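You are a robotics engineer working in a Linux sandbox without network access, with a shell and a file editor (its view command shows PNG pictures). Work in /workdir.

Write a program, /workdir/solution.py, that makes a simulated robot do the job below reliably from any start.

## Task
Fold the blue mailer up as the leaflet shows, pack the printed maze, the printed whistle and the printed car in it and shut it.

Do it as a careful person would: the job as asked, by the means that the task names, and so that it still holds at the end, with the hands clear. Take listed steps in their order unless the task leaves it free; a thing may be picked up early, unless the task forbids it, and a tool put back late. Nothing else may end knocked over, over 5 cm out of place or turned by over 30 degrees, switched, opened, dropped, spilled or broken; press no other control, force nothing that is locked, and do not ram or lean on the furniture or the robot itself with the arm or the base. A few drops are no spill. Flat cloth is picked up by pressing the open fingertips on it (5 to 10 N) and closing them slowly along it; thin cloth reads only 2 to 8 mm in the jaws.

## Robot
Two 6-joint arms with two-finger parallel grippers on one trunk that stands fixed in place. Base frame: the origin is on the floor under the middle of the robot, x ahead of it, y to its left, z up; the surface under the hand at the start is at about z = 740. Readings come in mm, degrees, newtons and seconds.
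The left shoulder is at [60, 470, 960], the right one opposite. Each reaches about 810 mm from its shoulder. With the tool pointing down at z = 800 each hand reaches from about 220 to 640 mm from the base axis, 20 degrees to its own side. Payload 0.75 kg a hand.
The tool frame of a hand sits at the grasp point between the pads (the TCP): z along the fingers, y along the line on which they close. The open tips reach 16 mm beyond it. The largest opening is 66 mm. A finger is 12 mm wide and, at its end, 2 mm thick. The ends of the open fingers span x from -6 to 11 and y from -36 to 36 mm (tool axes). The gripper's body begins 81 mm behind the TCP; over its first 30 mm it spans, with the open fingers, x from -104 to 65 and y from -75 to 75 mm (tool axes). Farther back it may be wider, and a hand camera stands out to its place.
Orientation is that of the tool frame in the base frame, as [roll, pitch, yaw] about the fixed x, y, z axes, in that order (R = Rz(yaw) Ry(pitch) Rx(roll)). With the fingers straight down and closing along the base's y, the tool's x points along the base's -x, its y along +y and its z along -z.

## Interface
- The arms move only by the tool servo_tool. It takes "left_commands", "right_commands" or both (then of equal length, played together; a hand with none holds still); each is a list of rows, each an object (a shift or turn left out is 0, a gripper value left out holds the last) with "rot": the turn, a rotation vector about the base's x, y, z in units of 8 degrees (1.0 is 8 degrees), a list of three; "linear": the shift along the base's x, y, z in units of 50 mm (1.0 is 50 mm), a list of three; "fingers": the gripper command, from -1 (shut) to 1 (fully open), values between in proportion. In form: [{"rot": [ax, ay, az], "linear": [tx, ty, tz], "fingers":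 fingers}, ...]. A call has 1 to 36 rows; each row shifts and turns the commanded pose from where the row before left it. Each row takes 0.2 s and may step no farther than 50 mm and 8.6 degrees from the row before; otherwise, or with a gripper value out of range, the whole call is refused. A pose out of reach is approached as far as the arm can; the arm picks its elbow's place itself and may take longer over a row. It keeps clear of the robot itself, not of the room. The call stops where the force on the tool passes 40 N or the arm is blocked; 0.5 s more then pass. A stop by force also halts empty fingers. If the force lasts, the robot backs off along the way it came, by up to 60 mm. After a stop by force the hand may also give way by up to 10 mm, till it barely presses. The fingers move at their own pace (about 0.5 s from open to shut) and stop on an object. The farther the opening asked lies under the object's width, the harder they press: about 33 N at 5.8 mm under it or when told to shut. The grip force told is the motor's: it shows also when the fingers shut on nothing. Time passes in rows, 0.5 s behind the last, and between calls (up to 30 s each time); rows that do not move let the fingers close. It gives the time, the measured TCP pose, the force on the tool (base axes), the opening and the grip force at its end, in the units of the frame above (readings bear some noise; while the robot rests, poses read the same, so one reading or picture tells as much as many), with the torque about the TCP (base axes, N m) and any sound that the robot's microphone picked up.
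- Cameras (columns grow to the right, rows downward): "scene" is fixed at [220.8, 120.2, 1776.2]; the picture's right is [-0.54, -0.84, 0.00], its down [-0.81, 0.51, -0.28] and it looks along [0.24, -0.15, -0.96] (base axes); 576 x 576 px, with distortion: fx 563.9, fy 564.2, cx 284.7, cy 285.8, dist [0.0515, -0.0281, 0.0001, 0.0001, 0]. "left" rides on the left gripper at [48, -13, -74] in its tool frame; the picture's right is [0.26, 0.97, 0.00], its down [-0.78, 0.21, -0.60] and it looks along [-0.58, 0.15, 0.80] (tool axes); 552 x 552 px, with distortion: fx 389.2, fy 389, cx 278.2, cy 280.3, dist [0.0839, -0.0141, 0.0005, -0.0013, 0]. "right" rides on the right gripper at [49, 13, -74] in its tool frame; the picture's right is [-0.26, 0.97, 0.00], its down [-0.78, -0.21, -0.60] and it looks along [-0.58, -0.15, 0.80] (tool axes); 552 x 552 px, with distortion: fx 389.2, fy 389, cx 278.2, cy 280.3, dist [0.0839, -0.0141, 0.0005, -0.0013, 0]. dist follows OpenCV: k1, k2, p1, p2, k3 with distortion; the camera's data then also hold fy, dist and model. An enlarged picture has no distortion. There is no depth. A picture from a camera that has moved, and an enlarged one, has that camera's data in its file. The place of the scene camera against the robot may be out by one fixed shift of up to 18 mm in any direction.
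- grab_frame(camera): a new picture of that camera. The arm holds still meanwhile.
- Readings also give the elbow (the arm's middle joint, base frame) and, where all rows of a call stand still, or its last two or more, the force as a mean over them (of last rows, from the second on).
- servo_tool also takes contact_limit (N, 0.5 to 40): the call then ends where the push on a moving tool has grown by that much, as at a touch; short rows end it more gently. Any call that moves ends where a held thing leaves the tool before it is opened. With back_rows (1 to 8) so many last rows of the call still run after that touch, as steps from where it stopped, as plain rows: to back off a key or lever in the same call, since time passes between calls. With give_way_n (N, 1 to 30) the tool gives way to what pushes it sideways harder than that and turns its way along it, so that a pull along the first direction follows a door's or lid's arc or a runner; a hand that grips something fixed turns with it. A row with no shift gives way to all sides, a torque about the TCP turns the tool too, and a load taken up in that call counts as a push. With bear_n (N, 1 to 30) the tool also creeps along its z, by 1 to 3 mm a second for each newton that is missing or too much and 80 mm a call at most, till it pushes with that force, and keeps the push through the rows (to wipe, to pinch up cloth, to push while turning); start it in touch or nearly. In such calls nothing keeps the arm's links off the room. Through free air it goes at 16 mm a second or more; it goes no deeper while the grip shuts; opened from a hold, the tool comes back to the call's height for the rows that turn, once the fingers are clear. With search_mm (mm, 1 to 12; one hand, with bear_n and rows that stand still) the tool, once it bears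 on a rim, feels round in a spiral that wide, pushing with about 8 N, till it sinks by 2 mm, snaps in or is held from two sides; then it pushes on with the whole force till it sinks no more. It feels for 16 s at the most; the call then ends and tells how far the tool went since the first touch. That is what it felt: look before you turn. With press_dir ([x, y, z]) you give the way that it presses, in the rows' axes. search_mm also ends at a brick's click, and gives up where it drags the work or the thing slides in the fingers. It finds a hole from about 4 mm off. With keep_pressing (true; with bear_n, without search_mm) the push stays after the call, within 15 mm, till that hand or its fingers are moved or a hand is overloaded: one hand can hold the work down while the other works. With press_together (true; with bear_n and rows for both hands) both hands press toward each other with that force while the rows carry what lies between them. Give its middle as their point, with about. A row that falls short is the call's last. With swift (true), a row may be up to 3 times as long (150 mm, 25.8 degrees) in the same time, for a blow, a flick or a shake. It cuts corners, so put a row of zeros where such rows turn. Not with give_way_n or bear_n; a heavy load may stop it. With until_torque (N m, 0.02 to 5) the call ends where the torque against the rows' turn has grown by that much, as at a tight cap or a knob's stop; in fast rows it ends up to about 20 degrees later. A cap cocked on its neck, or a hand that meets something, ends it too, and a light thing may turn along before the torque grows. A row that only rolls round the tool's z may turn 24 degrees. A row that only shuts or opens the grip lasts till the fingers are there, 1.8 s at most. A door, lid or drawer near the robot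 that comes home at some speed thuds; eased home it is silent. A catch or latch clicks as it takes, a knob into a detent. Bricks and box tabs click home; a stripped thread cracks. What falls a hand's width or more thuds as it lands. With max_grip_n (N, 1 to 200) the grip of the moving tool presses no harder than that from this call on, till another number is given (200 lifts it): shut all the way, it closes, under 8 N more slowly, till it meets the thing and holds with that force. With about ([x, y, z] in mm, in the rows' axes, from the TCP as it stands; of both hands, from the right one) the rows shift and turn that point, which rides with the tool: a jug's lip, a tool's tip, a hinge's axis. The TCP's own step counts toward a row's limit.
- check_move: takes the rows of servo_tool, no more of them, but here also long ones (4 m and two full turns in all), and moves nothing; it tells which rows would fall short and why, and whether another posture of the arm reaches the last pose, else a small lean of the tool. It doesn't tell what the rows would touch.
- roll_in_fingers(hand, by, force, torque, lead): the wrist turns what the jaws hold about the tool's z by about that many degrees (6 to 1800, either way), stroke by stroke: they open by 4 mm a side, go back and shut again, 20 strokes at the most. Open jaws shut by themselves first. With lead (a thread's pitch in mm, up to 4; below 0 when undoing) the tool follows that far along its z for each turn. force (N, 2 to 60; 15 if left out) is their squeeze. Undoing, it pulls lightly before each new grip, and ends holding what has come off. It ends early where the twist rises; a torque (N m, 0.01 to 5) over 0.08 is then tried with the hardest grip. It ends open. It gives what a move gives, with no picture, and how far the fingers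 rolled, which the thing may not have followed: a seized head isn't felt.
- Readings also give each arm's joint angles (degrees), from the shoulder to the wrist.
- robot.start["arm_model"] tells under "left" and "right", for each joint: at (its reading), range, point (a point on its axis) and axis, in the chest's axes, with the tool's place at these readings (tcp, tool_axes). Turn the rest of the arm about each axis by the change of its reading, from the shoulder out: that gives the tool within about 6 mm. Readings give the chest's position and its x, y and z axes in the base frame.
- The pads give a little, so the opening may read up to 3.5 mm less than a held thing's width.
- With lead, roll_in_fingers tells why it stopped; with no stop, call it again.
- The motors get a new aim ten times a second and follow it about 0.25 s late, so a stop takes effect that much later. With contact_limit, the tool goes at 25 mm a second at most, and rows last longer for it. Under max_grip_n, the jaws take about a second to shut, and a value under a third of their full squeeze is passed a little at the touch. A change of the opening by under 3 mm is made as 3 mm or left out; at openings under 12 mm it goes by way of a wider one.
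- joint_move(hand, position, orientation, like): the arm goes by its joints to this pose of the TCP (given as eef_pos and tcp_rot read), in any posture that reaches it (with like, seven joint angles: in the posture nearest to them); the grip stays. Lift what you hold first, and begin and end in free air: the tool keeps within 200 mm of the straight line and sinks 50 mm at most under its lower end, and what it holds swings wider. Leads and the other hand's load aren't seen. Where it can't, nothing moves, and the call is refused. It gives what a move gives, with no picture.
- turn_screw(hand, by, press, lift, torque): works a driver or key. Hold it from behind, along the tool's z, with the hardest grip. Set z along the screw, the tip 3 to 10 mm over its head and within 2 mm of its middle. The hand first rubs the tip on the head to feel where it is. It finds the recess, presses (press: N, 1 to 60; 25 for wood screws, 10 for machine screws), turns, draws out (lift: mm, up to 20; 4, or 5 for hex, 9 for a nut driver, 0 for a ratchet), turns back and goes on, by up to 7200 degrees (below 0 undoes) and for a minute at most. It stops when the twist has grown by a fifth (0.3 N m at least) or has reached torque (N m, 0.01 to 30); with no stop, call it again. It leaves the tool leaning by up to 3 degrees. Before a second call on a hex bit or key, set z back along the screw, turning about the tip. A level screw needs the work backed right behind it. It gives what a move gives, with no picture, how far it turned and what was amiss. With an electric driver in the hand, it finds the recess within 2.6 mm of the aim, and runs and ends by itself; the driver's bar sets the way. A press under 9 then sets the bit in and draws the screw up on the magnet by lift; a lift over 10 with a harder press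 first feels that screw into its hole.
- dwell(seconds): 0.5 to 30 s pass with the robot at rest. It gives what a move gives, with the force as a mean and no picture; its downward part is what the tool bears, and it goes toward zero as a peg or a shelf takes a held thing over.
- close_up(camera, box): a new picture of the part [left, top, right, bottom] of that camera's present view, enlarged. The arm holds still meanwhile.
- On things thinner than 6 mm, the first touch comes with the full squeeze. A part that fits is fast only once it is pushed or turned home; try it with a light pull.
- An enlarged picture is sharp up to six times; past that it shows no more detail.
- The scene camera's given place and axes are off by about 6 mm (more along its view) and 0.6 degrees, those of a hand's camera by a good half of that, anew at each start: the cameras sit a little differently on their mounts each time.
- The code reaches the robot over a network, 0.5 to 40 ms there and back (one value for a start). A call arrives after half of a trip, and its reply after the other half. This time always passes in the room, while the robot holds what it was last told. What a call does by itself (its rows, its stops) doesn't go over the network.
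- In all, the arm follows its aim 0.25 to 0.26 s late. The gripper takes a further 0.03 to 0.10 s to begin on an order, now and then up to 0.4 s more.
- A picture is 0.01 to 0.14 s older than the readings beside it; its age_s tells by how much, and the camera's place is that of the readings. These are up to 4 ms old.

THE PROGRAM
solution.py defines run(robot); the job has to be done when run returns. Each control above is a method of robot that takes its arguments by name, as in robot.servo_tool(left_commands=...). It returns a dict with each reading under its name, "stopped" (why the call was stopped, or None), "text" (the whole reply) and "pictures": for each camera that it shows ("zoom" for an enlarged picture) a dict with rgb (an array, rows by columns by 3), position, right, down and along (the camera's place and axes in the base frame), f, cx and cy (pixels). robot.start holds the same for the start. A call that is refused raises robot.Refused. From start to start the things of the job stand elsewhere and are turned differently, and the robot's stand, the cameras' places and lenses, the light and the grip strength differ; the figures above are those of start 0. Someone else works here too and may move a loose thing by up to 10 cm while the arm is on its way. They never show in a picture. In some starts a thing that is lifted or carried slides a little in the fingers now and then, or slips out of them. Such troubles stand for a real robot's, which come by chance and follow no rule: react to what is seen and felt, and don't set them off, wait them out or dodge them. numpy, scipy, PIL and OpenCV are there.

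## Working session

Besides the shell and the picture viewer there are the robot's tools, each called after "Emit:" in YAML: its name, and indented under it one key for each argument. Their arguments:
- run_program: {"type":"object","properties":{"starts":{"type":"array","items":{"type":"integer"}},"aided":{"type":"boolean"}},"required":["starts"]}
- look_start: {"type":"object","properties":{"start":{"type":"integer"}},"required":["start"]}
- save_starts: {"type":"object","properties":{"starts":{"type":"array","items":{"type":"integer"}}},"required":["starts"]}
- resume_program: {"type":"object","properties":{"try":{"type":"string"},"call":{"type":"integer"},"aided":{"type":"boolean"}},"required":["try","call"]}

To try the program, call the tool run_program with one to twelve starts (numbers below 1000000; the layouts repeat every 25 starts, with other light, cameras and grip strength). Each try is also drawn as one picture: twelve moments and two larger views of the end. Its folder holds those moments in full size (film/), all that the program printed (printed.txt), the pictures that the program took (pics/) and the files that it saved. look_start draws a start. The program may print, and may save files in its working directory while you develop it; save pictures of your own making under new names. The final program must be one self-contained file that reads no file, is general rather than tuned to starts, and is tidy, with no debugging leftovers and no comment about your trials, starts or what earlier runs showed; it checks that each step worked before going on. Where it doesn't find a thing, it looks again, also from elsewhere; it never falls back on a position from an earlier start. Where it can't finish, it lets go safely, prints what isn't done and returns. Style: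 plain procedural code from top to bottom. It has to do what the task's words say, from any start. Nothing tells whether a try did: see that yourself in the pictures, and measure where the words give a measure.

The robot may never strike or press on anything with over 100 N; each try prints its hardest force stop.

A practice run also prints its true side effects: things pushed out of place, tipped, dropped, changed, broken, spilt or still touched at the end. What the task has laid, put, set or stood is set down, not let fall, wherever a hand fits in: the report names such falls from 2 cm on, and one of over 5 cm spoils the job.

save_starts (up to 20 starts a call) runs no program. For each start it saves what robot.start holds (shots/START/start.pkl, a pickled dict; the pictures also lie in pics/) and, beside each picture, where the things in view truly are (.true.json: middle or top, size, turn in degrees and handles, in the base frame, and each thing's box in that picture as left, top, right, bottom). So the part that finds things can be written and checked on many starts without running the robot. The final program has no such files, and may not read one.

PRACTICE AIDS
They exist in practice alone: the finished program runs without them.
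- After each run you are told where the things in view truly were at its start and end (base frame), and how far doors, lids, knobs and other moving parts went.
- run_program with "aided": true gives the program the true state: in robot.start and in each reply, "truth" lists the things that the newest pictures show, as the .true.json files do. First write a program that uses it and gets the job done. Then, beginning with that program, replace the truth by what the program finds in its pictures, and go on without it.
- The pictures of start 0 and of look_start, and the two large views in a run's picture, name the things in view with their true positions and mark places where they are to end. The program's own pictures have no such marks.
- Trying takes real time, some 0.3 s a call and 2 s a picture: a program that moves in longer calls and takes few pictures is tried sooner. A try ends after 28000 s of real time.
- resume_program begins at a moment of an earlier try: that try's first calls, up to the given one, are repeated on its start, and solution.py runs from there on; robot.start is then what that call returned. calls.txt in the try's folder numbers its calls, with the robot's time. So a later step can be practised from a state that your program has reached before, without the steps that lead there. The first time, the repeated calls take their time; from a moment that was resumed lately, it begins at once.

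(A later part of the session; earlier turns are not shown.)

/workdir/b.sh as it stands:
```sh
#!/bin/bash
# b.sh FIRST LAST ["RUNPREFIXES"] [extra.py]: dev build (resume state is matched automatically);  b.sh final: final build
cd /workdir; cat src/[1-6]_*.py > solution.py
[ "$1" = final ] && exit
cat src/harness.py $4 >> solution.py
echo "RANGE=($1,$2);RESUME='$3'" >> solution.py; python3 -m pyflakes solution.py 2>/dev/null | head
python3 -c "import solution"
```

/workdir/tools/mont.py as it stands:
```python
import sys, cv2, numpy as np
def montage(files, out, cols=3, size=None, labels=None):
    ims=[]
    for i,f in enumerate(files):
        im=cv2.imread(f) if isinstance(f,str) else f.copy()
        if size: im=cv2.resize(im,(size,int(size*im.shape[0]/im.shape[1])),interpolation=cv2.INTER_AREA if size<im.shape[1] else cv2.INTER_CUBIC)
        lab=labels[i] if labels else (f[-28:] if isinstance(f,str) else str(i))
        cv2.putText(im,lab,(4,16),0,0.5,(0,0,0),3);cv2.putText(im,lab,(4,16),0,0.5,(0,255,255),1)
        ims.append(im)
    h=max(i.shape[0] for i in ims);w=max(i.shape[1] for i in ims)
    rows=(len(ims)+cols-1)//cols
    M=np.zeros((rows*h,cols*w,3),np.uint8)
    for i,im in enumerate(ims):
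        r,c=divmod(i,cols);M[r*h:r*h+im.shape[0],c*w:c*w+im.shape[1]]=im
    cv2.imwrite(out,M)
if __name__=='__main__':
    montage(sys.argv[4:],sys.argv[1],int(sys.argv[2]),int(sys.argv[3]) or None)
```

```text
truly, parts that move: blue mailer left inner wall turns from 90 (shut) to 0 (open) degrees: 0 at the start, 0 to 106.7 on the way, 86.6 at the end; blue mailer left wall top turns from 90 (shut) to 0 (open) degrees: 0 at the start, -0.4 to 99.2 on the way, 92.8 at the end; blue mailer left back ear turns from 90 (shut) to 0 (open) degrees: 0 at the start, -22.1 to 151.3 on the way, 89.5 at the end; blue mailer left outer wall turns from 90 (shut) to 0 (open) degrees: -0 at the start, -0.2 to 90.4 on the way, 89.6 at the end; blue mailer back wall turns from 90 (shut) to 0 (open) degrees: -0 at the start, -0.1 to 139.5 on the way, 91.1 at the end; blue mailer left lid wing turns from 90 (shut) to 0 (open) degrees: 0 at the start, 0 to 164.1 on the way, 98.2 at the end; blue mailer right outer wall turns from 90 (shut) to 0 (open) degrees: -0 at the start, -0.1 to 90.4 on the way, 89.6 at the end; blue mailer right back ear turns from 90 (shut) to 0 (open) degrees: 0 at the start, -22.1 to 152.2 on the way, 89.5 at the end
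The mailer is folded, packed and shut.

start 57754: the program ran to its end; ended at 1669 s after 718 calls; force stops 1, the hardest at 40 N; side effects: none; picture: runs/116_start57754/film.png
truly, at the start (base frame, mm): blue mailer middle [308.0, -42.0, 741.0], turned -128.0 degrees; printed maze middle [358.0, 247.0, 748.0], turned 174.0 degrees; blue mailer inside top [311.0, -44.0, 743.0], turned -128.0 degrees; printed whistle middle [574.0, 185.0, 748.0], turned -88.0 degrees; printed car middle [487.0, 267.0, 749.0], turned 172.0 degrees; blue mailer back wall middle [380.0, -98.0, 741.0], turned to -0.0 degrees (shut 90.0, open 0.0); blue mailer right back ear middle [307.0, -189.0, 741.0], turned to 0.0 degrees (shut 90.0, open 0.0); blue mailer left back ear middle [451.0, -6.0, 741.0], turned to 0.0 degrees (shut 90.0, open 0.0); blue mailer right outer wall middle [230.0, -141.0, 741.0], turned to -0.0 degrees (shut 90.0, open 0.0); blue mailer lid middle [451.0, -154.0, 741.0], turned to -0.0 degrees (shut 90.0, open 0.0); blue mailer front wall middle [237.0, 15.0, 741.0], turned to 0.0 degrees (shut 90.0, open 0.0); blue mailer left outer wall middle [386.0, 57.0, 741.0], turned to -0.0 degrees (shut 90.0, open 0.0); blue mailer right wall top middle [208.0, -169.0, 741.0], turned to 0.0 degrees (shut 90.0, open 0.0); blue mailer right lid wing middle [386.0, -238.0, 741.0], turned to 0.0 degrees (shut 90.0, open 0.0); blue mailer left wall top middle [408.0, 85.0, 741.0], turned to 0.0 degrees (shut 90.0, open 0.0); blue mailer right front ear middle [166.0, -77.0, 741.0], turned to -0.0 degrees (shut 90.0, open 0.0)
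truly, at the end (base frame, mm): blue mailer middle [392.0, -23.0, 741.0], turned -93.0 degrees; printed maze middle [410.0, -18.0, 751.0], turned 176.0 degrees; blue mailer inside top [396.0, -23.0, 743.0], turned -93.0 degrees; printed whistle middle [413.0, 28.0, 751.0], turned -20.0 degrees; printed car middle [405.0, -75.0, 752.0], turned 180.0 degrees; transfer tape middle [285.0, 330.0, 750.0], turned -99.0 degrees; blue mailer right wall top middle [386.0, -113.0, 806.0], turned to 91.6 degrees (shut 90.0, open 0.0); blue mailer right outer wall middle [386.0, -116.0, 774.0], turned to 89.6 degrees (shut 90.0, open 0.0); blue mailer right inner wall middle [387.0, -109.0, 774.0], turned to 87.8 degrees (shut 90.0, open 0.0); blue mailer right lid wing middle [388.0, -103.0, 780.0], turned to 95.1 degrees (shut 90.0, open 0.0); blue mailer left wall top middle [397.0, 67.0, 806.0], turned to 91.3 degrees (shut 90.0, open 0.0); blue mailer left outer wall middle [397.0, 70.0, 774.0], turned to 89.6 degrees (shut 90.0, open 0.0); blue mailer left front ear middle [364.0, 69.0, 773.0], turned to 89.5 degrees (shut 90.0, open 0.0); blue mailer left inner wall middle [397.0, 63.0, 774.0], turned to 88.1 degrees (shut 90.0, open 0.0); blue mailer left lid wing middle [397.0, 57.0, 780.0], turned to 94.1 degrees (shut 90.0, open 0.0); blue mailer lid middle [392.0, -23.0, 804.0], turned to 91.3 degrees (shut 90.0, open 0.0)
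truly, parts that move: blue mailer back wall turns from 90 (shut) to 0 (open) degrees: -0 at the start, -0.1 to 139.4 on the way, 91 at the end; blue mailer right back ear turns from 90 (shut) to 0 (open) degrees: 0 at the start, -23.5 to 150.3 on the way, 89.5 at the end; blue mailer left back ear turns from 90 (shut) to 0 (open) degrees: 0 at the start, -23.5 to 152 on the way, 89.5 at the end; blue mailer right outer wall turns from 90 (shut) to 0 (open) degrees: -0 at the start, -0 to 90.4 on the way, 89.6 at the end; blue mailer lid turns from 90 (shut) to 0 (open) degrees: -0 at the start, -3.9 to 91.3 on the way, 91.3 at the end; blue mailer front wall turns from 90 (shut) to 0 (open) degrees: 0 at the start, 0 to 148.5 on the way, 89.4 at the end; blue mailer left outer wall turns from 90 (shut) to 0 (open) degrees: -0 at the start, -0.2 to 90.4 on the way, 89.6 at the end; blue mailer right wall top turns from 90 (shut) to 0 (open) degrees: 0 at the start, 0 to 99.5 on the way, 91.6 at the end
The mailer is folded, packed and shut.

start 58805: the program ran to its end; ended at 1586 s after 675 calls; force stops 0; side effects: none; picture: runs/116_start58805/film.png
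truly, at the start (base frame, mm): blue mailer middle [297.0, -59.0, 741.0], turned -75.0 degrees; printed maze middle [422.0, 209.0, 748.0], turned -171.0 degrees; blue mailer inside top [301.0, -58.0, 743.0], turned -75.0 degrees; printed whistle middle [569.0, 135.0, 748.0], turned -95.0 degrees; printed car middle [546.0, 260.0, 749.0], turned 171.0 degrees; blue mailer front wall middle [209.0, -82.0, 741.0], turned to 0.0 degrees (shut 90.0, open 0.0); transfer tape middle [285.0, 280.0, 750.0], turned -99.0 degrees; blue mailer back wall middle [386.0, -36.0, 741.0], turned to -0.0 degrees (shut 90.0, open 0.0); blue mailer left outer wall middle [265.0, 63.0, 741.0], turned to -0.0 degrees (shut 90.0, open 0.0); blue mailer right outer wall middle [329.0, -181.0, 741.0], turned to -0.0 degrees (shut 90.0, open 0.0); blue mailer left front ear middle [180.0, 30.0, 741.0], turned to -0.0 degrees (shut 90.0, open 0.0); blue mailer right front ear middle [239.0, -194.0, 741.0], turned to -0.0 degrees (shut 90.0, open 0.0); blue mailer left back ear middle [355.0, 76.0, 741.0], turned to 0.0 degrees (shut 90.0, open 0.0); blue mailer left wall top middle [256.0, 97.0, 741.0], turned to 0.0 degrees (shut 90.0, open 0.0); blue mailer right back ear middle [414.0, -149.0, 741.0], turned to 0.0 degrees (shut 90.0, open 0.0); blue mailer right wall top middle [338.0, -216.0, 741.0], turned to 0.0 degrees (shut 90.0, open 0.0)
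truly, at the end (base frame, mm): blue mailer middle [392.0, -11.0, 741.0], turned -86.0 degrees; printed maze middle [403.0, -10.0, 751.0], turned -179.0 degrees; blue mailer inside top [396.0, -11.0, 743.0], turned -86.0 degrees; printed whistle middle [396.0, 52.0, 751.0], turned 164.0 degrees; printed car middle [403.0, -71.0, 752.0], turned 179.0 degrees; transfer tape middle [285.0, 280.0, 750.0], turned -99.0 degrees; blue mailer right wall top middle [397.0, -101.0, 806.0], turned to 90.6 degrees (shut 90.0, open 0.0); blue mailer left wall top middle [386.0, 79.0, 807.0], turned to 87.5 degrees (shut 90.0, open 0.0); blue mailer right outer wall middle [397.0, -105.0, 774.0], turned to 89.6 degrees (shut 90.0, open 0.0); blue mailer right inner wall middle [397.0, -97.0, 774.0], turned to 88.8 degrees (shut 90.0, open 0.0); blue mailer right lid wing middle [397.0, -91.0, 780.0], turned to 94.1 degrees (shut 90.0, open 0.0); blue mailer right back ear middle [429.0, -99.0, 772.0], turned to 89.5 degrees (shut 90.0, open 0.0); blue mailer left outer wall middle [386.0, 82.0, 774.0], turned to 89.6 degrees (shut 90.0, open 0.0); blue mailer left front ear middle [353.0, 77.0, 773.0], turned to 89.5 degrees (shut 90.0, open 0.0); blue mailer left inner wall middle [386.0, 75.0, 775.0], turned to 91.8 degrees (shut 90.0, open 0.0); blue mailer left lid wing middle [387.0, 66.0, 780.0], turned to 101.1 degrees (shut 90.0, open 0.0)
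truly, parts that move: blue mailer front wall turns from 90 (shut) to 0 (open) degrees: 0 at the start, 0 to 148.5 on the way, 89.2 at the end; blue mailer back wall turns from 90 (shut) to 0 (open) degrees: -0 at the start, -0.1 to 139.7 on the way, 91.2 at the end; blue mailer left outer wall turns from 90 (shut) to 0 (open) degrees: -0 at the start, -0.2 to 90.4 on the way, 89.6 at the end; blue mailer right outer wall turns from 90 (shut) to 0 (open) degrees: -0 at the start, -0.1 to 90.4 on the way, 89.6 at the end; blue mailer left front ear turns from 90 (shut) to 0 (open) degrees: -0 at the start, -28.3 to 151.4 on the way, 89.5 at the end; blue mailer right front ear turns from 90 (shut) to 0 (open) degrees: -0 at the start, -28.3 to 150.3 on the way, 89.5 at the end; blue mailer left back ear turns from 90 (shut) to 0 (open) degrees: 0 at the start, -24.6 to 150 on the way, 89.7 at the end; blue mailer left wall top turns from 90 (shut) to 0 (open) degrees: 0 at the start, -0.4 to 99.4 on the way, 87.5 at the end
The mailer is folded, packed and shut.

start 59856: the program ran to its end; ended at 1549 s after 661 calls; force stops 0; side effects: none; picture: runs/116_start59856/film.png
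truly, at the start (base frame, mm): blue mailer middle [362.0, -75.0, 741.0], turned -75.0 degrees; printed maze middle [507.0, 213.0, 748.0], turned 158.0 degrees; blue mailer inside top [366.0, -74.0, 743.0], turned -75.0 degrees; printed whistle middle [639.0, 206.0, 748.0], turned -71.0 degrees; printed car middle [526.0, 291.0, 749.0], turned 162.0 degrees; blue mailer front wall middle [274.0, -99.0, 741.0], turned to 0.0 degrees (shut 90.0, open 0.0); blue mailer left front ear middle [244.0, 13.0, 741.0], turned to -0.0 degrees (shut 90.0, open 0.0); blue mailer left outer wall middle [328.0, 46.0, 741.0], turned to -0.0 degrees (shut 90.0, open 0.0); blue mailer left wall top middle [319.0, 81.0, 741.0], turned to 0.0 degrees (shut 90.0, open 0.0); blue mailer right front ear middle [306.0, -211.0, 741.0], turned to -0.0 degrees (shut 90.0, open 0.0); blue mailer left inner wall middle [309.0, 115.0, 741.0], turned to 0.0 degrees (shut 90.0, open 0.0); blue mailer back wall middle [450.0, -51.0, 741.0], turned to -0.0 degrees (shut 90.0, open 0.0); blue mailer left back ear middle [418.0, 61.0, 741.0], turned to 0.0 degrees (shut 90.0, open 0.0); transfer tape middle [285.0, 330.0, 750.0], turned -99.0 degrees; blue mailer right outer wall middle [396.0, -197.0, 741.0], turned to -0.0 degrees (shut 90.0, open 0.0); blue mailer left lid wing middle [509.0, 76.0, 741.0], turned to 0.0 degrees (shut 90.0, open 0.0)
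truly, at the end (base frame, mm): blue mailer middle [392.0, -17.0, 741.0], turned -90.0 degrees; printed maze middle [409.0, -13.0, 751.0], turned 90.0 degrees; blue mailer inside top [396.0, -17.0, 743.0], turned -90.0 degrees; printed whistle middle [411.0, 34.0, 751.0], turned -17.0 degrees; printed car middle [405.0, -71.0, 752.0], turned -177.0 degrees; transfer tape middle [285.0, 330.0, 750.0], turned -99.0 degrees; blue mailer right wall top middle [392.0, -107.0, 806.0], turned to 91.2 degrees (shut 90.0, open 0.0); blue mailer right outer wall middle [392.0, -110.0, 774.0], turned to 89.6 degrees (shut 90.0, open 0.0); blue mailer right inner wall middle [392.0, -103.0, 774.0], turned to 88.1 degrees (shut 90.0, open 0.0); blue mailer right lid wing middle [392.0, -97.0, 780.0], turned to 94.8 degrees (shut 90.0, open 0.0); blue mailer left wall top middle [393.0, 73.0, 807.0], turned to 86.3 degrees (shut 90.0, open 0.0); blue mailer left outer wall middle [393.0, 77.0, 774.0], turned to 89.6 degrees (shut 90.0, open 0.0); blue mailer left front ear middle [360.0, 74.0, 773.0], turned to 89.5 degrees (shut 90.0, open 0.0); blue mailer left inner wall middle [393.0, 70.0, 775.0], turned to 93.0 degrees (shut 90.0, open 0.0); blue mailer left lid wing middle [393.0, 62.0, 780.0], turned to 97.3 degrees (shut 90.0, open 0.0); blue mailer lid middle [393.0, -17.0, 804.0], turned to 91.2 degrees (shut 90.0, open 0.0)
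truly, parts that move: blue mailer front wall turns from 90 (shut) to 0 (open) degrees: 0 at the start, 0 to 148.1 on the way, 89.2 at the end; blue mailer left front ear turns from 90 (shut) to 0 (open) degrees: -0 at the start, -27.8 to 151.6 on the way, 89.5 at the end; blue mailer left outer wall turns from 90 (shut) to 0 (open) degrees: -0 at the start, -0.2 to 90.4 on the way, 89.6 at the end; blue mailer left wall top turns from 90 (shut) to 0 (open) degrees: 0 at the start, -0.4 to 98.6 on the way, 86.3 at the end; blue mailer right front ear turns from 90 (shut) to 0 (open) degrees: -0 at the start, -27.8 to 154.5 on the way, 89.5 at the end; blue mailer left inner wall turns from 90 (shut) to 0 (open) degrees: 0 at the start, 0 to 109.7 on the way, 93 at the end; blue mailer back wall turns from 90 (shut) to 0 (open) degrees: -0 at the start, -0.1 to 140.2 on the way, 91.1 at the end; blue mailer left back ear turns from 90 (shut) to 0 (open) degrees: 0 at the start, -27.8 to 151 on the way, 89.5 at the end
The mailer is folded, packed and shut.

start 60907: the program ran to its end; ended at 1588 s after 661 calls; force stops 0; side effects: none; picture: runs/116_start60907/film.png
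truly, at the start (base frame, mm): blue mailer middle [344.0, -62.0, 741.0], turned -112.0 degrees; printed maze middle [308.0, 250.0, 748.0], turned -179.0 degrees; blue mailer inside top [348.0, -63.0, 743.0], turned -112.0 degrees; printed whistle middle [528.0, 73.0, 748.0], turned -91.0 degrees; printed car middle [467.0, 213.0, 749.0], turned -170.0 degrees; blue mailer back wall middle [429.0, -97.0, 741.0], turned to -0.0 degrees (shut 90.0, open 0.0); blue mailer front wall middle [260.0, -27.0, 741.0], turned to 0.0 degrees (shut 90.0, open 0.0); blue mailer left inner wall middle [420.0, 120.0, 741.0], turned to 0.0 degrees (shut 90.0, open 0.0); blue mailer right outer wall middle [296.0, -178.0, 741.0], turned to -0.0 degrees (shut 90.0, open 0.0); blue mailer right back ear middle [383.0, -204.0, 741.0], turned to 0.0 degrees (shut 90.0, open 0.0); transfer tape middle [285.0, 330.0, 750.0], turned -99.0 degrees; blue mailer left outer wall middle [392.0, 55.0, 741.0], turned to -0.0 degrees (shut 90.0, open 0.0); blue mailer left wall top middle [406.0, 88.0, 741.0], turned to 0.0 degrees (shut 90.0, open 0.0); blue mailer right front ear middle [217.0, -135.0, 741.0], turned to -0.0 degrees (shut 90.0, open 0.0); blue mailer right wall top middle [282.0, -211.0, 741.0], turned to 0.0 degrees (shut 90.0, open 0.0); blue mailer left back ear middle [472.0, 11.0, 741.0], turned to 0.0 degrees (shut 90.0, open 0.0)
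truly, at the end (base frame, mm): blue mailer middle [399.0, -14.0, 741.0], turned -90.0 degrees; printed maze middle [415.0, -8.0, 751.0], turned 177.0 degrees; blue mailer inside top [403.0, -14.0, 743.0], turned -90.0 degrees; printed whistle middle [416.0, 37.0, 751.0], turned -17.0 degrees; printed car middle [412.0, -67.0, 752.0], turned -179.0 degrees; transfer tape middle [285.0, 330.0, 750.0], turned -99.0 degrees; blue mailer right wall top middle [399.0, -104.0, 806.0], turned to 92.4 degrees (shut 90.0, open 0.0); blue mailer right outer wall middle [399.0, -107.0, 774.0], turned to 89.6 degrees (shut 90.0, open 0.0); blue mailer right inner wall middle [399.0, -100.0, 774.0], turned to 87.0 degrees (shut 90.0, open 0.0); blue mailer right lid wing middle [399.0, -93.0, 780.0], turned to 96.9 degrees (shut 90.0, open 0.0); blue mailer left wall top middle [399.0, 76.0, 806.0], turned to 91.2 degrees (shut 90.0, open 0.0); blue mailer left outer wall middle [399.0, 80.0, 774.0], turned to 89.6 degrees (shut 90.0, open 0.0); blue mailer left front ear middle [366.0, 77.0, 773.0], turned to 89.5 degrees (shut 90.0, open 0.0); blue mailer left inner wall middle [399.0, 73.0, 774.0], turned to 88.2 degrees (shut 90.0, open 0.0); blue mailer left lid wing middle [400.0, 66.0, 780.0], turned to 96.5 degrees (shut 90.0, open 0.0); blue mailer lid middle [399.0, -14.0, 804.0], turned to 91.1 degrees (shut 90.0, open 0.0)
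truly, parts that move: blue mailer back wall turns from 90 (shut) to 0 (open) degrees: -0 at the start, -0.1 to 139.7 on the way, 91.2 at the end; blue mailer front wall turns from 90 (shut) to 0 (open) degrees: 0 at the start, 0 to 148.2 on the way, 89.2 at the end; blue mailer left inner wall turns from 90 (shut) to 0 (open) degrees: 0 at the start, 0 to 110.4 on the way, 88.2 at the end; blue mailer right outer wall turns from 90 (shut) to 0 (open) degrees: -0 at the start, -0.1 to 90.4 on the way, 89.6 at the end; blue mailer right back ear turns from 90 (shut) to 0 (open) degrees: 0 at the start, -22.9 to 149.9 on the way, 89.5 at the end; blue mailer left outer wall turns from 90 (shut) to 0 (open) degrees: -0 at the start, -0.2 to 90.4 on the way, 89.6 at the end; blue mailer left wall top turns from 90 (shut) to 0 (open) degrees: 0 at the start, -0.4 to 99.2 on the way, 91.2 at the end; blue mailer right front ear turns from 90 (shut) to 0 (open) degrees: -0 at the start, -27.8 to 153.1 on the way, 89.5 at the end
The mailer is folded, packed and shut.

start 61958: the program ran to its end; ended at 1570 s after 658 calls; force stops 0; side effects: none; picture: runs/116_start61958/film.png
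truly, at the start (base frame, mm): blue mailer middle [362.0, -28.0, 741.0], turned -52.0 degrees; printed maze middle [298.0, 242.0, 748.0], turned -149.0 degrees; blue mailer inside top [365.0, -25.0, 743.0], turned -52.0 degrees; printed whistle middle [643.0, 206.0, 748.0], turned -44.0 degrees; printed car middle [457.0, 259.0, 749.0], turned -139.0 degrees; blue mailer front wall middle [290.0, -84.0, 741.0], turned to 0.0 degrees (shut 90.0, open 0.0); blue mailer back wall middle [434.0, 29.0, 741.0], turned to -0.0 degrees (shut 90.0, open 0.0); transfer tape middle [285.0, 330.0, 750.0], turned -99.0 degrees; blue mailer left outer wall middle [284.0, 72.0, 741.0], turned to -0.0 degrees (shut 90.0, open 0.0); blue mailer right outer wall middle [439.0, -127.0, 741.0], turned to -0.0 degrees (shut 90.0, open 0.0); blue mailer left front ear middle [219.0, 8.0, 741.0], turned to -0.0 degrees (shut 90.0, open 0.0); blue mailer right front ear middle [362.0, -175.0, 741.0], turned to -0.0 degrees (shut 90.0, open 0.0); blue mailer left back ear middle [362.0, 119.0, 741.0], turned to 0.0 degrees (shut 90.0, open 0.0); blue mailer right back ear middle [504.0, -64.0, 741.0], turned to 0.0 degrees (shut 90.0, open 0.0); blue mailer left wall top middle [262.0, 100.0, 741.0], turned to 0.0 degrees (shut 90.0, open 0.0); blue mailer left lid wing middle [440.0, 168.0, 741.0], turned to 0.0 degrees (shut 90.0, open 0.0)
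truly, at the end (base frame, mm): blue mailer middle [386.0, -13.0, 741.0], turned -91.0 degrees; printed maze middle [401.0, -11.0, 751.0], turned 179.0 degrees; blue mailer inside top [390.0, -13.0, 743.0], turned -91.0 degrees; printed whistle middle [406.0, 40.0, 751.0], turned -17.0 degrees; printed car middle [401.0, -68.0, 752.0], turned -179.0 degrees; transfer tape middle [285.0, 330.0, 750.0], turned -99.0 degrees; blue mailer right wall top middle [385.0, -103.0, 806.0], turned to 91.8 degrees (shut 90.0, open 0.0); blue mailer right outer wall middle [385.0, -107.0, 774.0], turned to 89.6 degrees (shut 90.0, open 0.0); blue mailer right inner wall middle [385.0, -100.0, 774.0], turned to 87.6 degrees (shut 90.0, open 0.0); blue mailer right lid wing middle [386.0, -92.0, 780.0], turned to 98.4 degrees (shut 90.0, open 0.0); blue mailer left wall top middle [387.0, 77.0, 807.0], turned to 90.0 degrees (shut 90.0, open 0.0); blue mailer left outer wall middle [387.0, 80.0, 774.0], turned to 89.6 degrees (shut 90.0, open 0.0); blue mailer left front ear middle [354.0, 77.0, 773.0], turned to 89.5 degrees (shut 90.0, open 0.0); blue mailer left lid wing middle [388.0, 66.0, 780.0], turned to 97.2 degrees (shut 90.0, open 0.0); blue mailer lid middle [387.0, -13.0, 804.0], turned to 91.3 degrees (shut 90.0, open 0.0); blue mailer front wall middle [327.0, -13.0, 774.0], turned to 89.4 degrees (shut 90.0, open 0.0)
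truly, parts that move: blue mailer front wall turns from 90 (shut) to 0 (open) degrees: 0 at the start, 0 to 149.2 on the way, 89.4 at the end; blue mailer back wall turns from 90 (shut) to 0 (open) degrees: -0 at the start, -0.1 to 139.7 on the way, 91 at the end; blue mailer left outer wall turns from 90 (shut) to 0 (open) degrees: -0 at the start, -0.2 to 90.4 on the way, 89.6 at the end; blue mailer right outer wall turns from 90 (shut) to 0 (open) degrees: -0 at the start, -0.1 to 90.4 on the way, 89.6 at the end; blue mailer left front ear turns from 90 (shut) to 0 (open) degrees: -0 at the start, -31.1 to 148.7 on the way, 89.5 at the end; blue mailer right front ear turns from 90 (shut) to 0 (open) degrees: -0 at the start, -31.1 to 153.3 on the way, 89.5 at the end; blue mailer left back ear turns from 90 (shut) to 0 (open) degrees: 0 at the start, -25.7 to 151 on the way, 89.6 at the end; blue mailer right back ear turns from 90 (shut) to 0 (open) degrees: 0 at the start, -25.7 to 155.9 on the way, 89.5 at the end
The mailer is folded, packed and shut.

start 63009: the program ran to its end; ended at 1535 s after 652 calls; force stops 0; side effects: none; picture: runs/116_start63009/film.png
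truly, at the start (base frame, mm): blue mailer middle [314.0, -104.0, 741.0], turned -69.0 degrees; printed maze middle [513.0, 267.0, 748.0], turned -174.0 degrees; blue mailer inside top [318.0, -102.0, 743.0], turned -69.0 degrees; printed whistle middle [623.0, 76.0, 748.0], turned -42.0 degrees; printed car middle [412.0, 225.0, 749.0], turned -132.0 degrees; transfer tape middle [285.0, 230.0, 750.0], turned -99.0 degrees; blue mailer left outer wall middle [269.0, 14.0, 741.0], turned to -0.0 degrees (shut 90.0, open 0.0); blue mailer front wall middle [228.0, -136.0, 741.0], turned to 0.0 degrees (shut 90.0, open 0.0); blue mailer left front ear middle [188.0, -27.0, 741.0], turned to -0.0 degrees (shut 90.0, open 0.0); blue mailer left wall top middle [257.0, 48.0, 741.0], turned to 0.0 degrees (shut 90.0, open 0.0); blue mailer back wall middle [400.0, -71.0, 741.0], turned to -0.0 degrees (shut 90.0, open 0.0); blue mailer left back ear middle [357.0, 37.0, 741.0], turned to 0.0 degrees (shut 90.0, open 0.0); blue mailer left inner wall middle [244.0, 81.0, 741.0], turned to 0.0 degrees (shut 90.0, open 0.0); blue mailer left lid wing middle [447.0, 60.0, 741.0], turned to 0.0 degrees (shut 90.0, open 0.0); blue mailer right outer wall middle [358.0, -222.0, 741.0], turned to -0.0 degrees (shut 90.0, open 0.0); blue mailer right front ear middle [270.0, -244.0, 741.0], turned to -0.0 degrees (shut 90.0, open 0.0)
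truly, at the end (base frame, mm): blue mailer middle [388.0, -11.0, 741.0], turned -91.0 degrees; printed maze middle [405.0, -9.0, 751.0], turned 179.0 degrees; blue mailer inside top [392.0, -11.0, 743.0], turned -91.0 degrees; printed whistle middle [400.0, 49.0, 751.0], turned 164.0 degrees; printed car middle [407.0, -64.0, 752.0], turned -179.0 degrees; transfer tape middle [285.0, 230.0, 750.0], turned -99.0 degrees; blue mailer right wall top middle [386.0, -101.0, 806.0], turned to 92.8 degrees (shut 90.0, open 0.0); blue mailer right outer wall middle [386.0, -105.0, 774.0], turned to 89.6 degrees (shut 90.0, open 0.0); blue mailer left wall top middle [391.0, 79.0, 806.0], turned to 91.7 degrees (shut 90.0, open 0.0); blue mailer right inner wall middle [386.0, -97.0, 774.0], turned to 86.6 degrees (shut 90.0, open 0.0); blue mailer right lid wing middle [387.0, -90.0, 780.0], turned to 98.4 degrees (shut 90.0, open 0.0); blue mailer left outer wall middle [391.0, 82.0, 774.0], turned to 89.6 degrees (shut 90.0, open 0.0); blue mailer left front ear middle [358.0, 80.0, 773.0], turned to 89.5 degrees (shut 90.0, open 0.0); blue mailer left inner wall middle [391.0, 75.0, 774.0], turned to 87.7 degrees (shut 90.0, open 0.0); blue mailer left lid wing middle [391.0, 68.0, 780.0], turned to 97.8 degrees (shut 90.0, open 0.0); blue mailer lid middle [389.0, -11.0, 804.0], turned to 91.2 degrees (shut 90.0, open 0.0)
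truly, parts that move: blue mailer left outer wall turns from 90 (shut) to 0 (open) degrees: -0 at the start, -0.2 to 90.4 on the way, 89.6 at the end; blue mailer front wall turns from 90 (shut) to 0 (open) degrees: 0 at the start, 0 to 148.2 on the way, 89.3 at the end; blue mailer left front ear turns from 90 (shut) to 0 (open) degrees: -0 at the start, -27.8 to 153.8 on the way, 89.5 at the end; blue mailer left wall top turns from 90 (shut) to 0 (open) degrees: 0 at the start, -0.5 to 99.2 on the way, 91.7 at the end; blue mailer back wall turns from 90 (shut) to 0 (open) degrees: -0 at the start, -0.1 to 92.3 on the way, 91.1 at the end; blue mailer left back ear turns from 90 (shut) to 0 (open) degrees: 0 at the start, -21.5 to 153.2 on the way, 89.5 at the end; blue mailer left inner wall turns from 90 (shut) to 0 (open) degrees: 0 at the start, 0 to 109.9 on the way, 87.7 at the end; blue mailer left lid wing turns from 90 (shut) to 0 (open) degrees: 0 at the start, 0 to 163.4 on the way, 97.8 at the end
The mailer is folded, packed and shut.

start 64060: the program ran to its end; ended at 1603 s after 670 calls; force stops 0; side effects: none; picture: runs/116_start64060/film.png
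truly, at the start (base frame, mm): blue mailer middle [342.0, -88.0, 741.0], turned -102.0 degrees; printed maze middle [323.0, 220.0, 748.0], turned 169.0 degrees; blue mailer inside top [346.0, -89.0, 743.0], turned -102.0 degrees; printed whistle middle [500.0, 135.0, 748.0], turned -52.0 degrees; printed car middle [460.0, 279.0, 749.0], turned -128.0 degrees; blue mailer back wall middle [432.0, -107.0, 741.0], turned to -0.0 degrees (shut 90.0, open 0.0); blue mailer front wall middle [253.0, -69.0, 741.0], turned to 0.0 degrees (shut 90.0, open 0.0); blue mailer left outer wall middle [369.0, 35.0, 741.0], turned to -0.0 degrees (shut 90.0, open 0.0); blue mailer right outer wall middle [316.0, -211.0, 741.0], turned to -0.0 degrees (shut 90.0, open 0.0); blue mailer left back ear middle [455.0, 7.0, 741.0], turned to 0.0 degrees (shut 90.0, open 0.0); blue mailer left front ear middle [278.0, 45.0, 741.0], turned to -0.0 degrees (shut 90.0, open 0.0); blue mailer left wall top middle [376.0, 71.0, 741.0], turned to 0.0 degrees (shut 90.0, open 0.0); blue mailer right back ear middle [406.0, -220.0, 741.0], turned to 0.0 degrees (shut 90.0, open 0.0); blue mailer right front ear middle [230.0, -183.0, 741.0], turned to -0.0 degrees (shut 90.0, open 0.0); blue mailer right wall top middle [308.0, -246.0, 741.0], turned to 0.0 degrees (shut 90.0, open 0.0); blue mailer lid middle [520.0, -126.0, 741.0], turned to -0.0 degrees (shut 90.0, open 0.0)
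truly, at the end (base frame, mm): blue mailer middle [394.0, -16.0, 741.0], turned -93.0 degrees; printed maze middle [403.0, -10.0, 751.0], turned 91.0 degrees; blue mailer inside top [398.0, -16.0, 743.0], turned -93.0 degrees; printed whistle middle [417.0, 34.0, 751.0], turned -19.0 degrees; printed car middle [409.0, -67.0, 752.0], turned 180.0 degrees; transfer tape middle [285.0, 330.0, 750.0], turned -99.0 degrees; blue mailer right wall top middle [390.0, -106.0, 806.0], turned to 91.7 degrees (shut 90.0, open 0.0); blue mailer right outer wall middle [390.0, -109.0, 774.0], turned to 89.6 degrees (shut 90.0, open 0.0); blue mailer right inner wall middle [390.0, -102.0, 774.0], turned to 87.7 degrees (shut 90.0, open 0.0); blue mailer right lid wing middle [391.0, -96.0, 780.0], turned to 95.3 degrees (shut 90.0, open 0.0); blue mailer left wall top middle [398.0, 74.0, 807.0], turned to 87.7 degrees (shut 90.0, open 0.0); blue mailer left outer wall middle [398.0, 77.0, 774.0], turned to 89.6 degrees (shut 90.0, open 0.0); blue mailer left front ear middle [365.0, 75.0, 773.0], turned to 89.5 degrees (shut 90.0, open 0.0); blue mailer left inner wall middle [397.0, 70.0, 775.0], turned to 91.6 degrees (shut 90.0, open 0.0); blue mailer left lid wing middle [398.0, 64.0, 780.0], turned to 95.3 degrees (shut 90.0, open 0.0); blue mailer lid middle [394.0, -16.0, 804.0], turned to 91.3 degrees (shut 90.0, open 0.0)
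truly, parts that move: blue mailer back wall turns from 90 (shut) to 0 (open) degrees: -0 at the start, -0.1 to 139.8 on the way, 91 at the end; blue mailer front wall turns from 90 (shut) to 0 (open) degrees: 0 at the start, 0 to 149.2 on the way, 89.4 at the end; blue mailer left outer wall turns from 90 (shut) to 0 (open) degrees: -0 at the start, -0.2 to 90.4 on the way, 89.6 at the end; blue mailer right outer wall turns from 90 (shut) to 0 (open) degrees: -0 at the start, -0.1 to 90.4 on the way, 89.6 at the end; blue mailer left back ear turns from 90 (shut) to 0 (open) degrees: 0 at the start, -25.3 to 152.8 on the way, 90 at the end; blue mailer left front ear turns from 90 (shut) to 0 (open) degrees: -0 at the start, -31.5 to 152 on the way, 89.5 at the end; blue mailer left wall top turns from 90 (shut) to 0 (open) degrees: 0 at the start, -0.4 to 99.3 on the way, 87.7 at the end; blue mailer right back ear turns from 90 (shut) to 0 (open) degrees: 0 at the start, -25.3 to 149.7 on the way, 89.5 at the end
The mailer is folded, packed and shut.

start 65111: the program ran to its end; ended at 1502 s after 636 calls; force stops 0; side effects: none; picture: runs/116_start65111/film.png
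truly, at the start (base frame, mm): blue mailer middle [308.0, -82.0, 741.0], turned -84.0 degrees; printed maze middle [320.0, 250.0, 748.0], turned 166.0 degrees; blue mailer inside top [312.0, -82.0, 743.0], turned -84.0 degrees; printed whistle middle [442.0, 162.0, 748.0], turned -54.0 degrees; printed car middle [444.0, 268.0, 749.0], turned -165.0 degrees; blue mailer left outer wall middle [295.0, 43.0, 741.0], turned to -0.0 degrees (shut 90.0, open 0.0); blue mailer front wall middle [217.0, -92.0, 741.0], turned to 0.0 degrees (shut 90.0, open 0.0); blue mailer left front ear middle [207.0, 24.0, 741.0], turned to -0.0 degrees (shut 90.0, open 0.0); blue mailer left wall top middle [292.0, 79.0, 741.0], turned to 0.0 degrees (shut 90.0, open 0.0); blue mailer back wall middle [399.0, -73.0, 741.0], turned to -0.0 degrees (shut 90.0, open 0.0); blue mailer left back ear middle [386.0, 42.0, 741.0], turned to 0.0 degrees (shut 90.0, open 0.0); transfer tape middle [235.0, 280.0, 750.0], turned -99.0 degrees; blue mailer left inner wall middle [288.0, 114.0, 741.0], turned to 0.0 degrees (shut 90.0, open 0.0); blue mailer right outer wall middle [321.0, -208.0, 741.0], turned to -0.0 degrees (shut 90.0, open 0.0); blue mailer right front ear middle [230.0, -207.0, 741.0], turned to -0.0 degrees (shut 90.0, open 0.0); blue mailer right back ear middle [409.0, -189.0, 741.0], turned to 0.0 degrees (shut 90.0, open 0.0)
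truly, at the end (base frame, mm): blue mailer middle [393.0, -19.0, 741.0], turned -90.0 degrees; printed maze middle [407.0, -16.0, 751.0], turned 179.0 degrees; blue mailer inside top [397.0, -19.0, 743.0], turned -90.0 degrees; printed whistle middle [412.0, 33.0, 751.0], turned -18.0 degrees; printed car middle [408.0, -73.0, 752.0], turned -179.0 degrees; transfer tape middle [235.0, 280.0, 750.0], turned -99.0 degrees; blue mailer right wall top middle [393.0, -109.0, 806.0], turned to 92.3 degrees (shut 90.0, open 0.0); blue mailer right outer wall middle [393.0, -112.0, 774.0], turned to 89.6 degrees (shut 90.0, open 0.0); blue mailer right inner wall middle [393.0, -105.0, 774.0], turned to 87.0 degrees (shut 90.0, open 0.0); blue mailer right lid wing middle [394.0, -97.0, 780.0], turned to 98.4 degrees (shut 90.0, open 0.0); blue mailer left wall top middle [392.0, 71.0, 807.0], turned to 88.7 degrees (shut 90.0, open 0.0); blue mailer left outer wall middle [392.0, 75.0, 774.0], turned to 89.6 degrees (shut 90.0, open 0.0); blue mailer left front ear middle [359.0, 71.0, 773.0], turned to 89.5 degrees (shut 90.0, open 0.0); blue mailer left inner wall middle [392.0, 68.0, 775.0], turned to 90.6 degrees (shut 90.0, open 0.0); blue mailer left lid wing middle [393.0, 60.0, 780.0], turned to 97.4 degrees (shut 90.0, open 0.0); blue mailer lid middle [393.0, -19.0, 804.0], turned to 91.2 degrees (shut 90.0, open 0.0)
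truly, parts that move: blue mailer left outer wall turns from 90 (shut) to 0 (open) degrees: -0 at the start, -0.2 to 90.4 on the way, 89.6 at the end; blue mailer front wall turns from 90 (shut) to 0 (open) degrees: 0 at the start, 0 to 149.3 on the way, 89.3 at the end; blue mailer left front ear turns from 90 (shut) to 0 (open) degrees: -0 at the start, -31.9 to 150.9 on the way, 89.5 at the end; blue mailer left wall top turns from 90 (shut) to 0 (open) degrees: 0 at the start, -0.4 to 98.3 on the way, 88.7 at the end; blue mailer back wall turns from 90 (shut) to 0 (open) degrees: -0 at the start, -0.1 to 92.3 on the way, 91.1 at the end; blue mailer left back ear turns from 90 (shut) to 0 (open) degrees: 0 at the start, -25.4 to 151.5 on the way, 90.3 at the end; blue mailer left inner wall turns from 90 (shut) to 0 (open) degrees: 0 at the start, 0 to 110.1 on the way, 90.6 at the end; blue mailer right outer wall turns from 90 (shut) to 0 (open) degrees: -0 at the start, -0.1 to 90.4 on the way, 89.6 at the end
The mailer is folded, packed and shut.

start 66162: the program ran to its end; ended at 1685 s after 736 calls; force stops 2, the hardest at 40 N; side effects: none; picture: runs/116_start66162/film.png
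truly, at the start (base frame, mm): blue mailer middle [303.0, -90.0, 741.0], turned -52.0 degrees; printed maze middle [410.0, 249.0, 748.0], turned -173.0 degrees; blue mailer inside top [306.0, -88.0, 743.0], turned -52.0 degrees; printed whistle middle [606.0, 103.0, 748.0], turned -78.0 degrees; printed car middle [505.0, 205.0, 749.0], turned 166.0 degrees; blue mailer back wall middle [375.0, -33.0, 741.0], turned to -0.0 degrees (shut 90.0, open 0.0); blue mailer right back ear middle [446.0, -126.0, 741.0], turned to 0.0 degrees (shut 90.0, open 0.0); blue mailer right outer wall middle [381.0, -189.0, 741.0], turned to -0.0 degrees (shut 90.0, open 0.0); blue mailer left back ear middle [301.0, 57.0, 741.0], turned to 0.0 degrees (shut 90.0, open 0.0); blue mailer front wall middle [231.0, -147.0, 741.0], turned to 0.0 degrees (shut 90.0, open 0.0); blue mailer left outer wall middle [225.0, 8.0, 741.0], turned to -0.0 degrees (shut 90.0, open 0.0); blue mailer lid middle [445.0, 22.0, 741.0], turned to -0.0 degrees (shut 90.0, open 0.0); transfer tape middle [285.0, 230.0, 750.0], turned -99.0 degrees; blue mailer right wall top middle [403.0, -217.0, 741.0], turned to 0.0 degrees (shut 90.0, open 0.0); blue mailer right front ear middle [304.0, -237.0, 741.0], turned to -0.0 degrees (shut 90.0, open 0.0); blue mailer left wall top middle [202.0, 37.0, 741.0], turned to 0.0 degrees (shut 90.0, open 0.0)
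truly, at the end (base frame, mm): blue mailer middle [390.0, -21.0, 741.0], turned -91.0 degrees; printed maze middle [404.0, -17.0, 751.0], turned 177.0 degrees; blue mailer inside top [394.0, -21.0, 743.0], turned -91.0 degrees; printed whistle middle [407.0, 30.0, 751.0], turned -18.0 degrees; printed car middle [402.0, -74.0, 752.0], turned 179.0 degrees; transfer tape middle [285.0, 230.0, 750.0], turned -99.0 degrees; blue mailer right wall top middle [388.0, -111.0, 806.0], turned to 91.7 degrees (shut 90.0, open 0.0); blue mailer right outer wall middle [388.0, -114.0, 774.0], turned to 89.6 degrees (shut 90.0, open 0.0); blue mailer right inner wall middle [389.0, -107.0, 774.0], turned to 87.7 degrees (shut 90.0, open 0.0); blue mailer right lid wing middle [390.0, -100.0, 780.0], turned to 96.8 degrees (shut 90.0, open 0.0); blue mailer left wall top middle [392.0, 70.0, 807.0], turned to 88.6 degrees (shut 90.0, open 0.0); blue mailer left outer wall middle [392.0, 73.0, 774.0], turned to 89.6 degrees (shut 90.0, open 0.0); blue mailer left front ear middle [359.0, 70.0, 773.0], turned to 89.5 degrees (shut 90.0, open 0.0); blue mailer left inner wall middle [392.0, 66.0, 775.0], turned to 90.8 degrees (shut 90.0, open 0.0); blue mailer left lid wing middle [393.0, 59.0, 780.0], turned to 95.8 degrees (shut 90.0, open 0.0); blue mailer lid middle [391.0, -21.0, 804.0], turned to 91.2 degrees (shut 90.0, open 0.0)
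truly, parts that move: blue mailer back wall turns from 90 (shut) to 0 (open) degrees: -0 at the start, -0.1 to 140.2 on the way, 91.1 at the end; blue mailer right back ear turns from 90 (shut) to 0 (open) degrees: 0 at the start, -27.8 to 151.3 on the way, 89.5 at the end; blue mailer right outer wall turns from 90 (shut) to 0 (open) degrees: -0 at the start, -0.1 to 90.4 on the way, 89.6 at the end; blue mailer left back ear turns from 90 (shut) to 0 (open) degrees: 0 at the start, -27.8 to 153.7 on the way, 90 at the end; blue mailer front wall turns from 90 (shut) to 0 (open) degrees: 0 at the start, 0 to 149.6 on the way, 89.3 at the end; blue mailer left outer wall turns from 90 (shut) to 0 (open) degrees: -0 at the start, -0.2 to 90.4 on the way, 89.6 at the end; blue mailer lid turns from 90 (shut) to 0 (open) degrees: -0 at the start, -3.8 to 91.2 on the way, 91.2 at the end; blue mailer right wall top turns from 90 (shut) to 0 (open) degrees: 0 at the start, 0 to 99.4 on the way, 91.7 at the end
The mailer is folded, packed and shut.
```

```bash
cd /workdir; F=""; for d in runs/116_*; do F="$F $(ls $d/pics/*_right.png | sort -V | tail -2 | head -1)"; done; python3 tools/mont.py view/a.png 4 400 $F; ls runs/116_start66162/film
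```

```text
00_0s.png
01_42s.png
02_106s.png
03_159s.png
04_249s.png
05_357s.png
06_573s.png
07_805s.png
08_1024s.png
09_1214s.png
10_1499s.png
11_1685s.png
```

View /workdir/view/a.png

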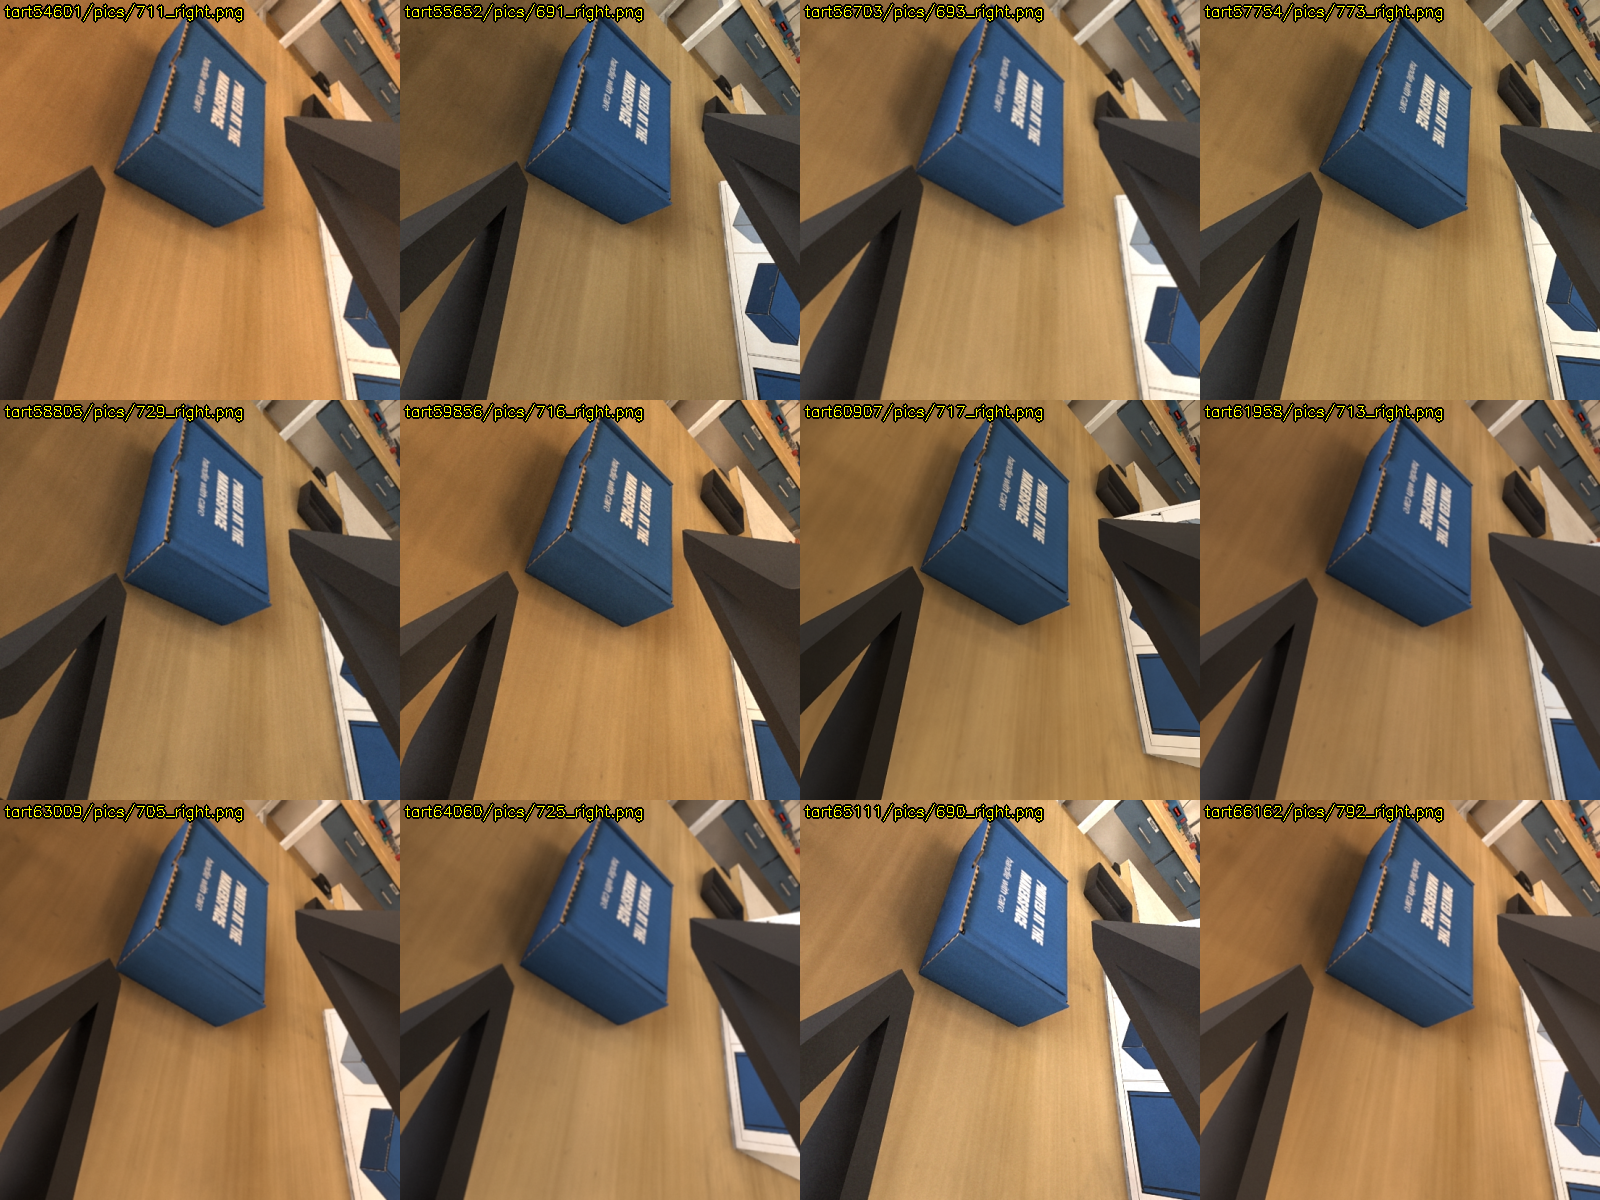

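```bash
cd /workdir; ./b.sh 0 13; cat tools/ev.py
```

```text
"""ev.py RUNGLOB: compact event list per try: repeated actions, stops, setbacks, close calls"""
import sys,glob,re,collections
for d in sorted(sum((glob.glob('/workdir/runs/%s*'%a) for a in sys.argv[1:]),[])):
    L=open(d+'/out.txt').read().splitlines();acts=[];ev=[];close={}
    for l in L:
        m=re.match(r'(\d+) (\w.*)',l)
        if m: acts.append(m.group(2))
        elif 'STOP' in l: ev.append(l.split()[0]+(' slip ' if 'left the tool' in l else ' STOP '+l.split('STOP')[1][:70])+l.split("'")[-2])
        elif any(k in l for k in('SETBACK','LOST','GIVEUP','UNREACH','Error','File')): ev.append(l.strip()[:110])
        elif l.strip().startswith('close'):
            p=l.split()
            for kv in p[3:]:
                k,v=kv.split('=');k=p[2]+':'+k;close[k]=min(close.get(k,99),int(v))
    c=collections.Counter(acts);steps=[l for l in L if l.startswith('==')]
    print(d.split('/')[-1],steps[-1],[l.strip()[4:15] for l in L if 'misfit' in l],'|',', '.join('%s x%d'%kv for kv in c.items() if kv[1]>1 or kv[0].split()[0] in('straighten','latch_side','recover','flatten_wing')))
    for e in ev: print('    ',e)
    print('     close:',' '.join('%s=%d'%kv for kv in close.items() if kv[1]<2))
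```

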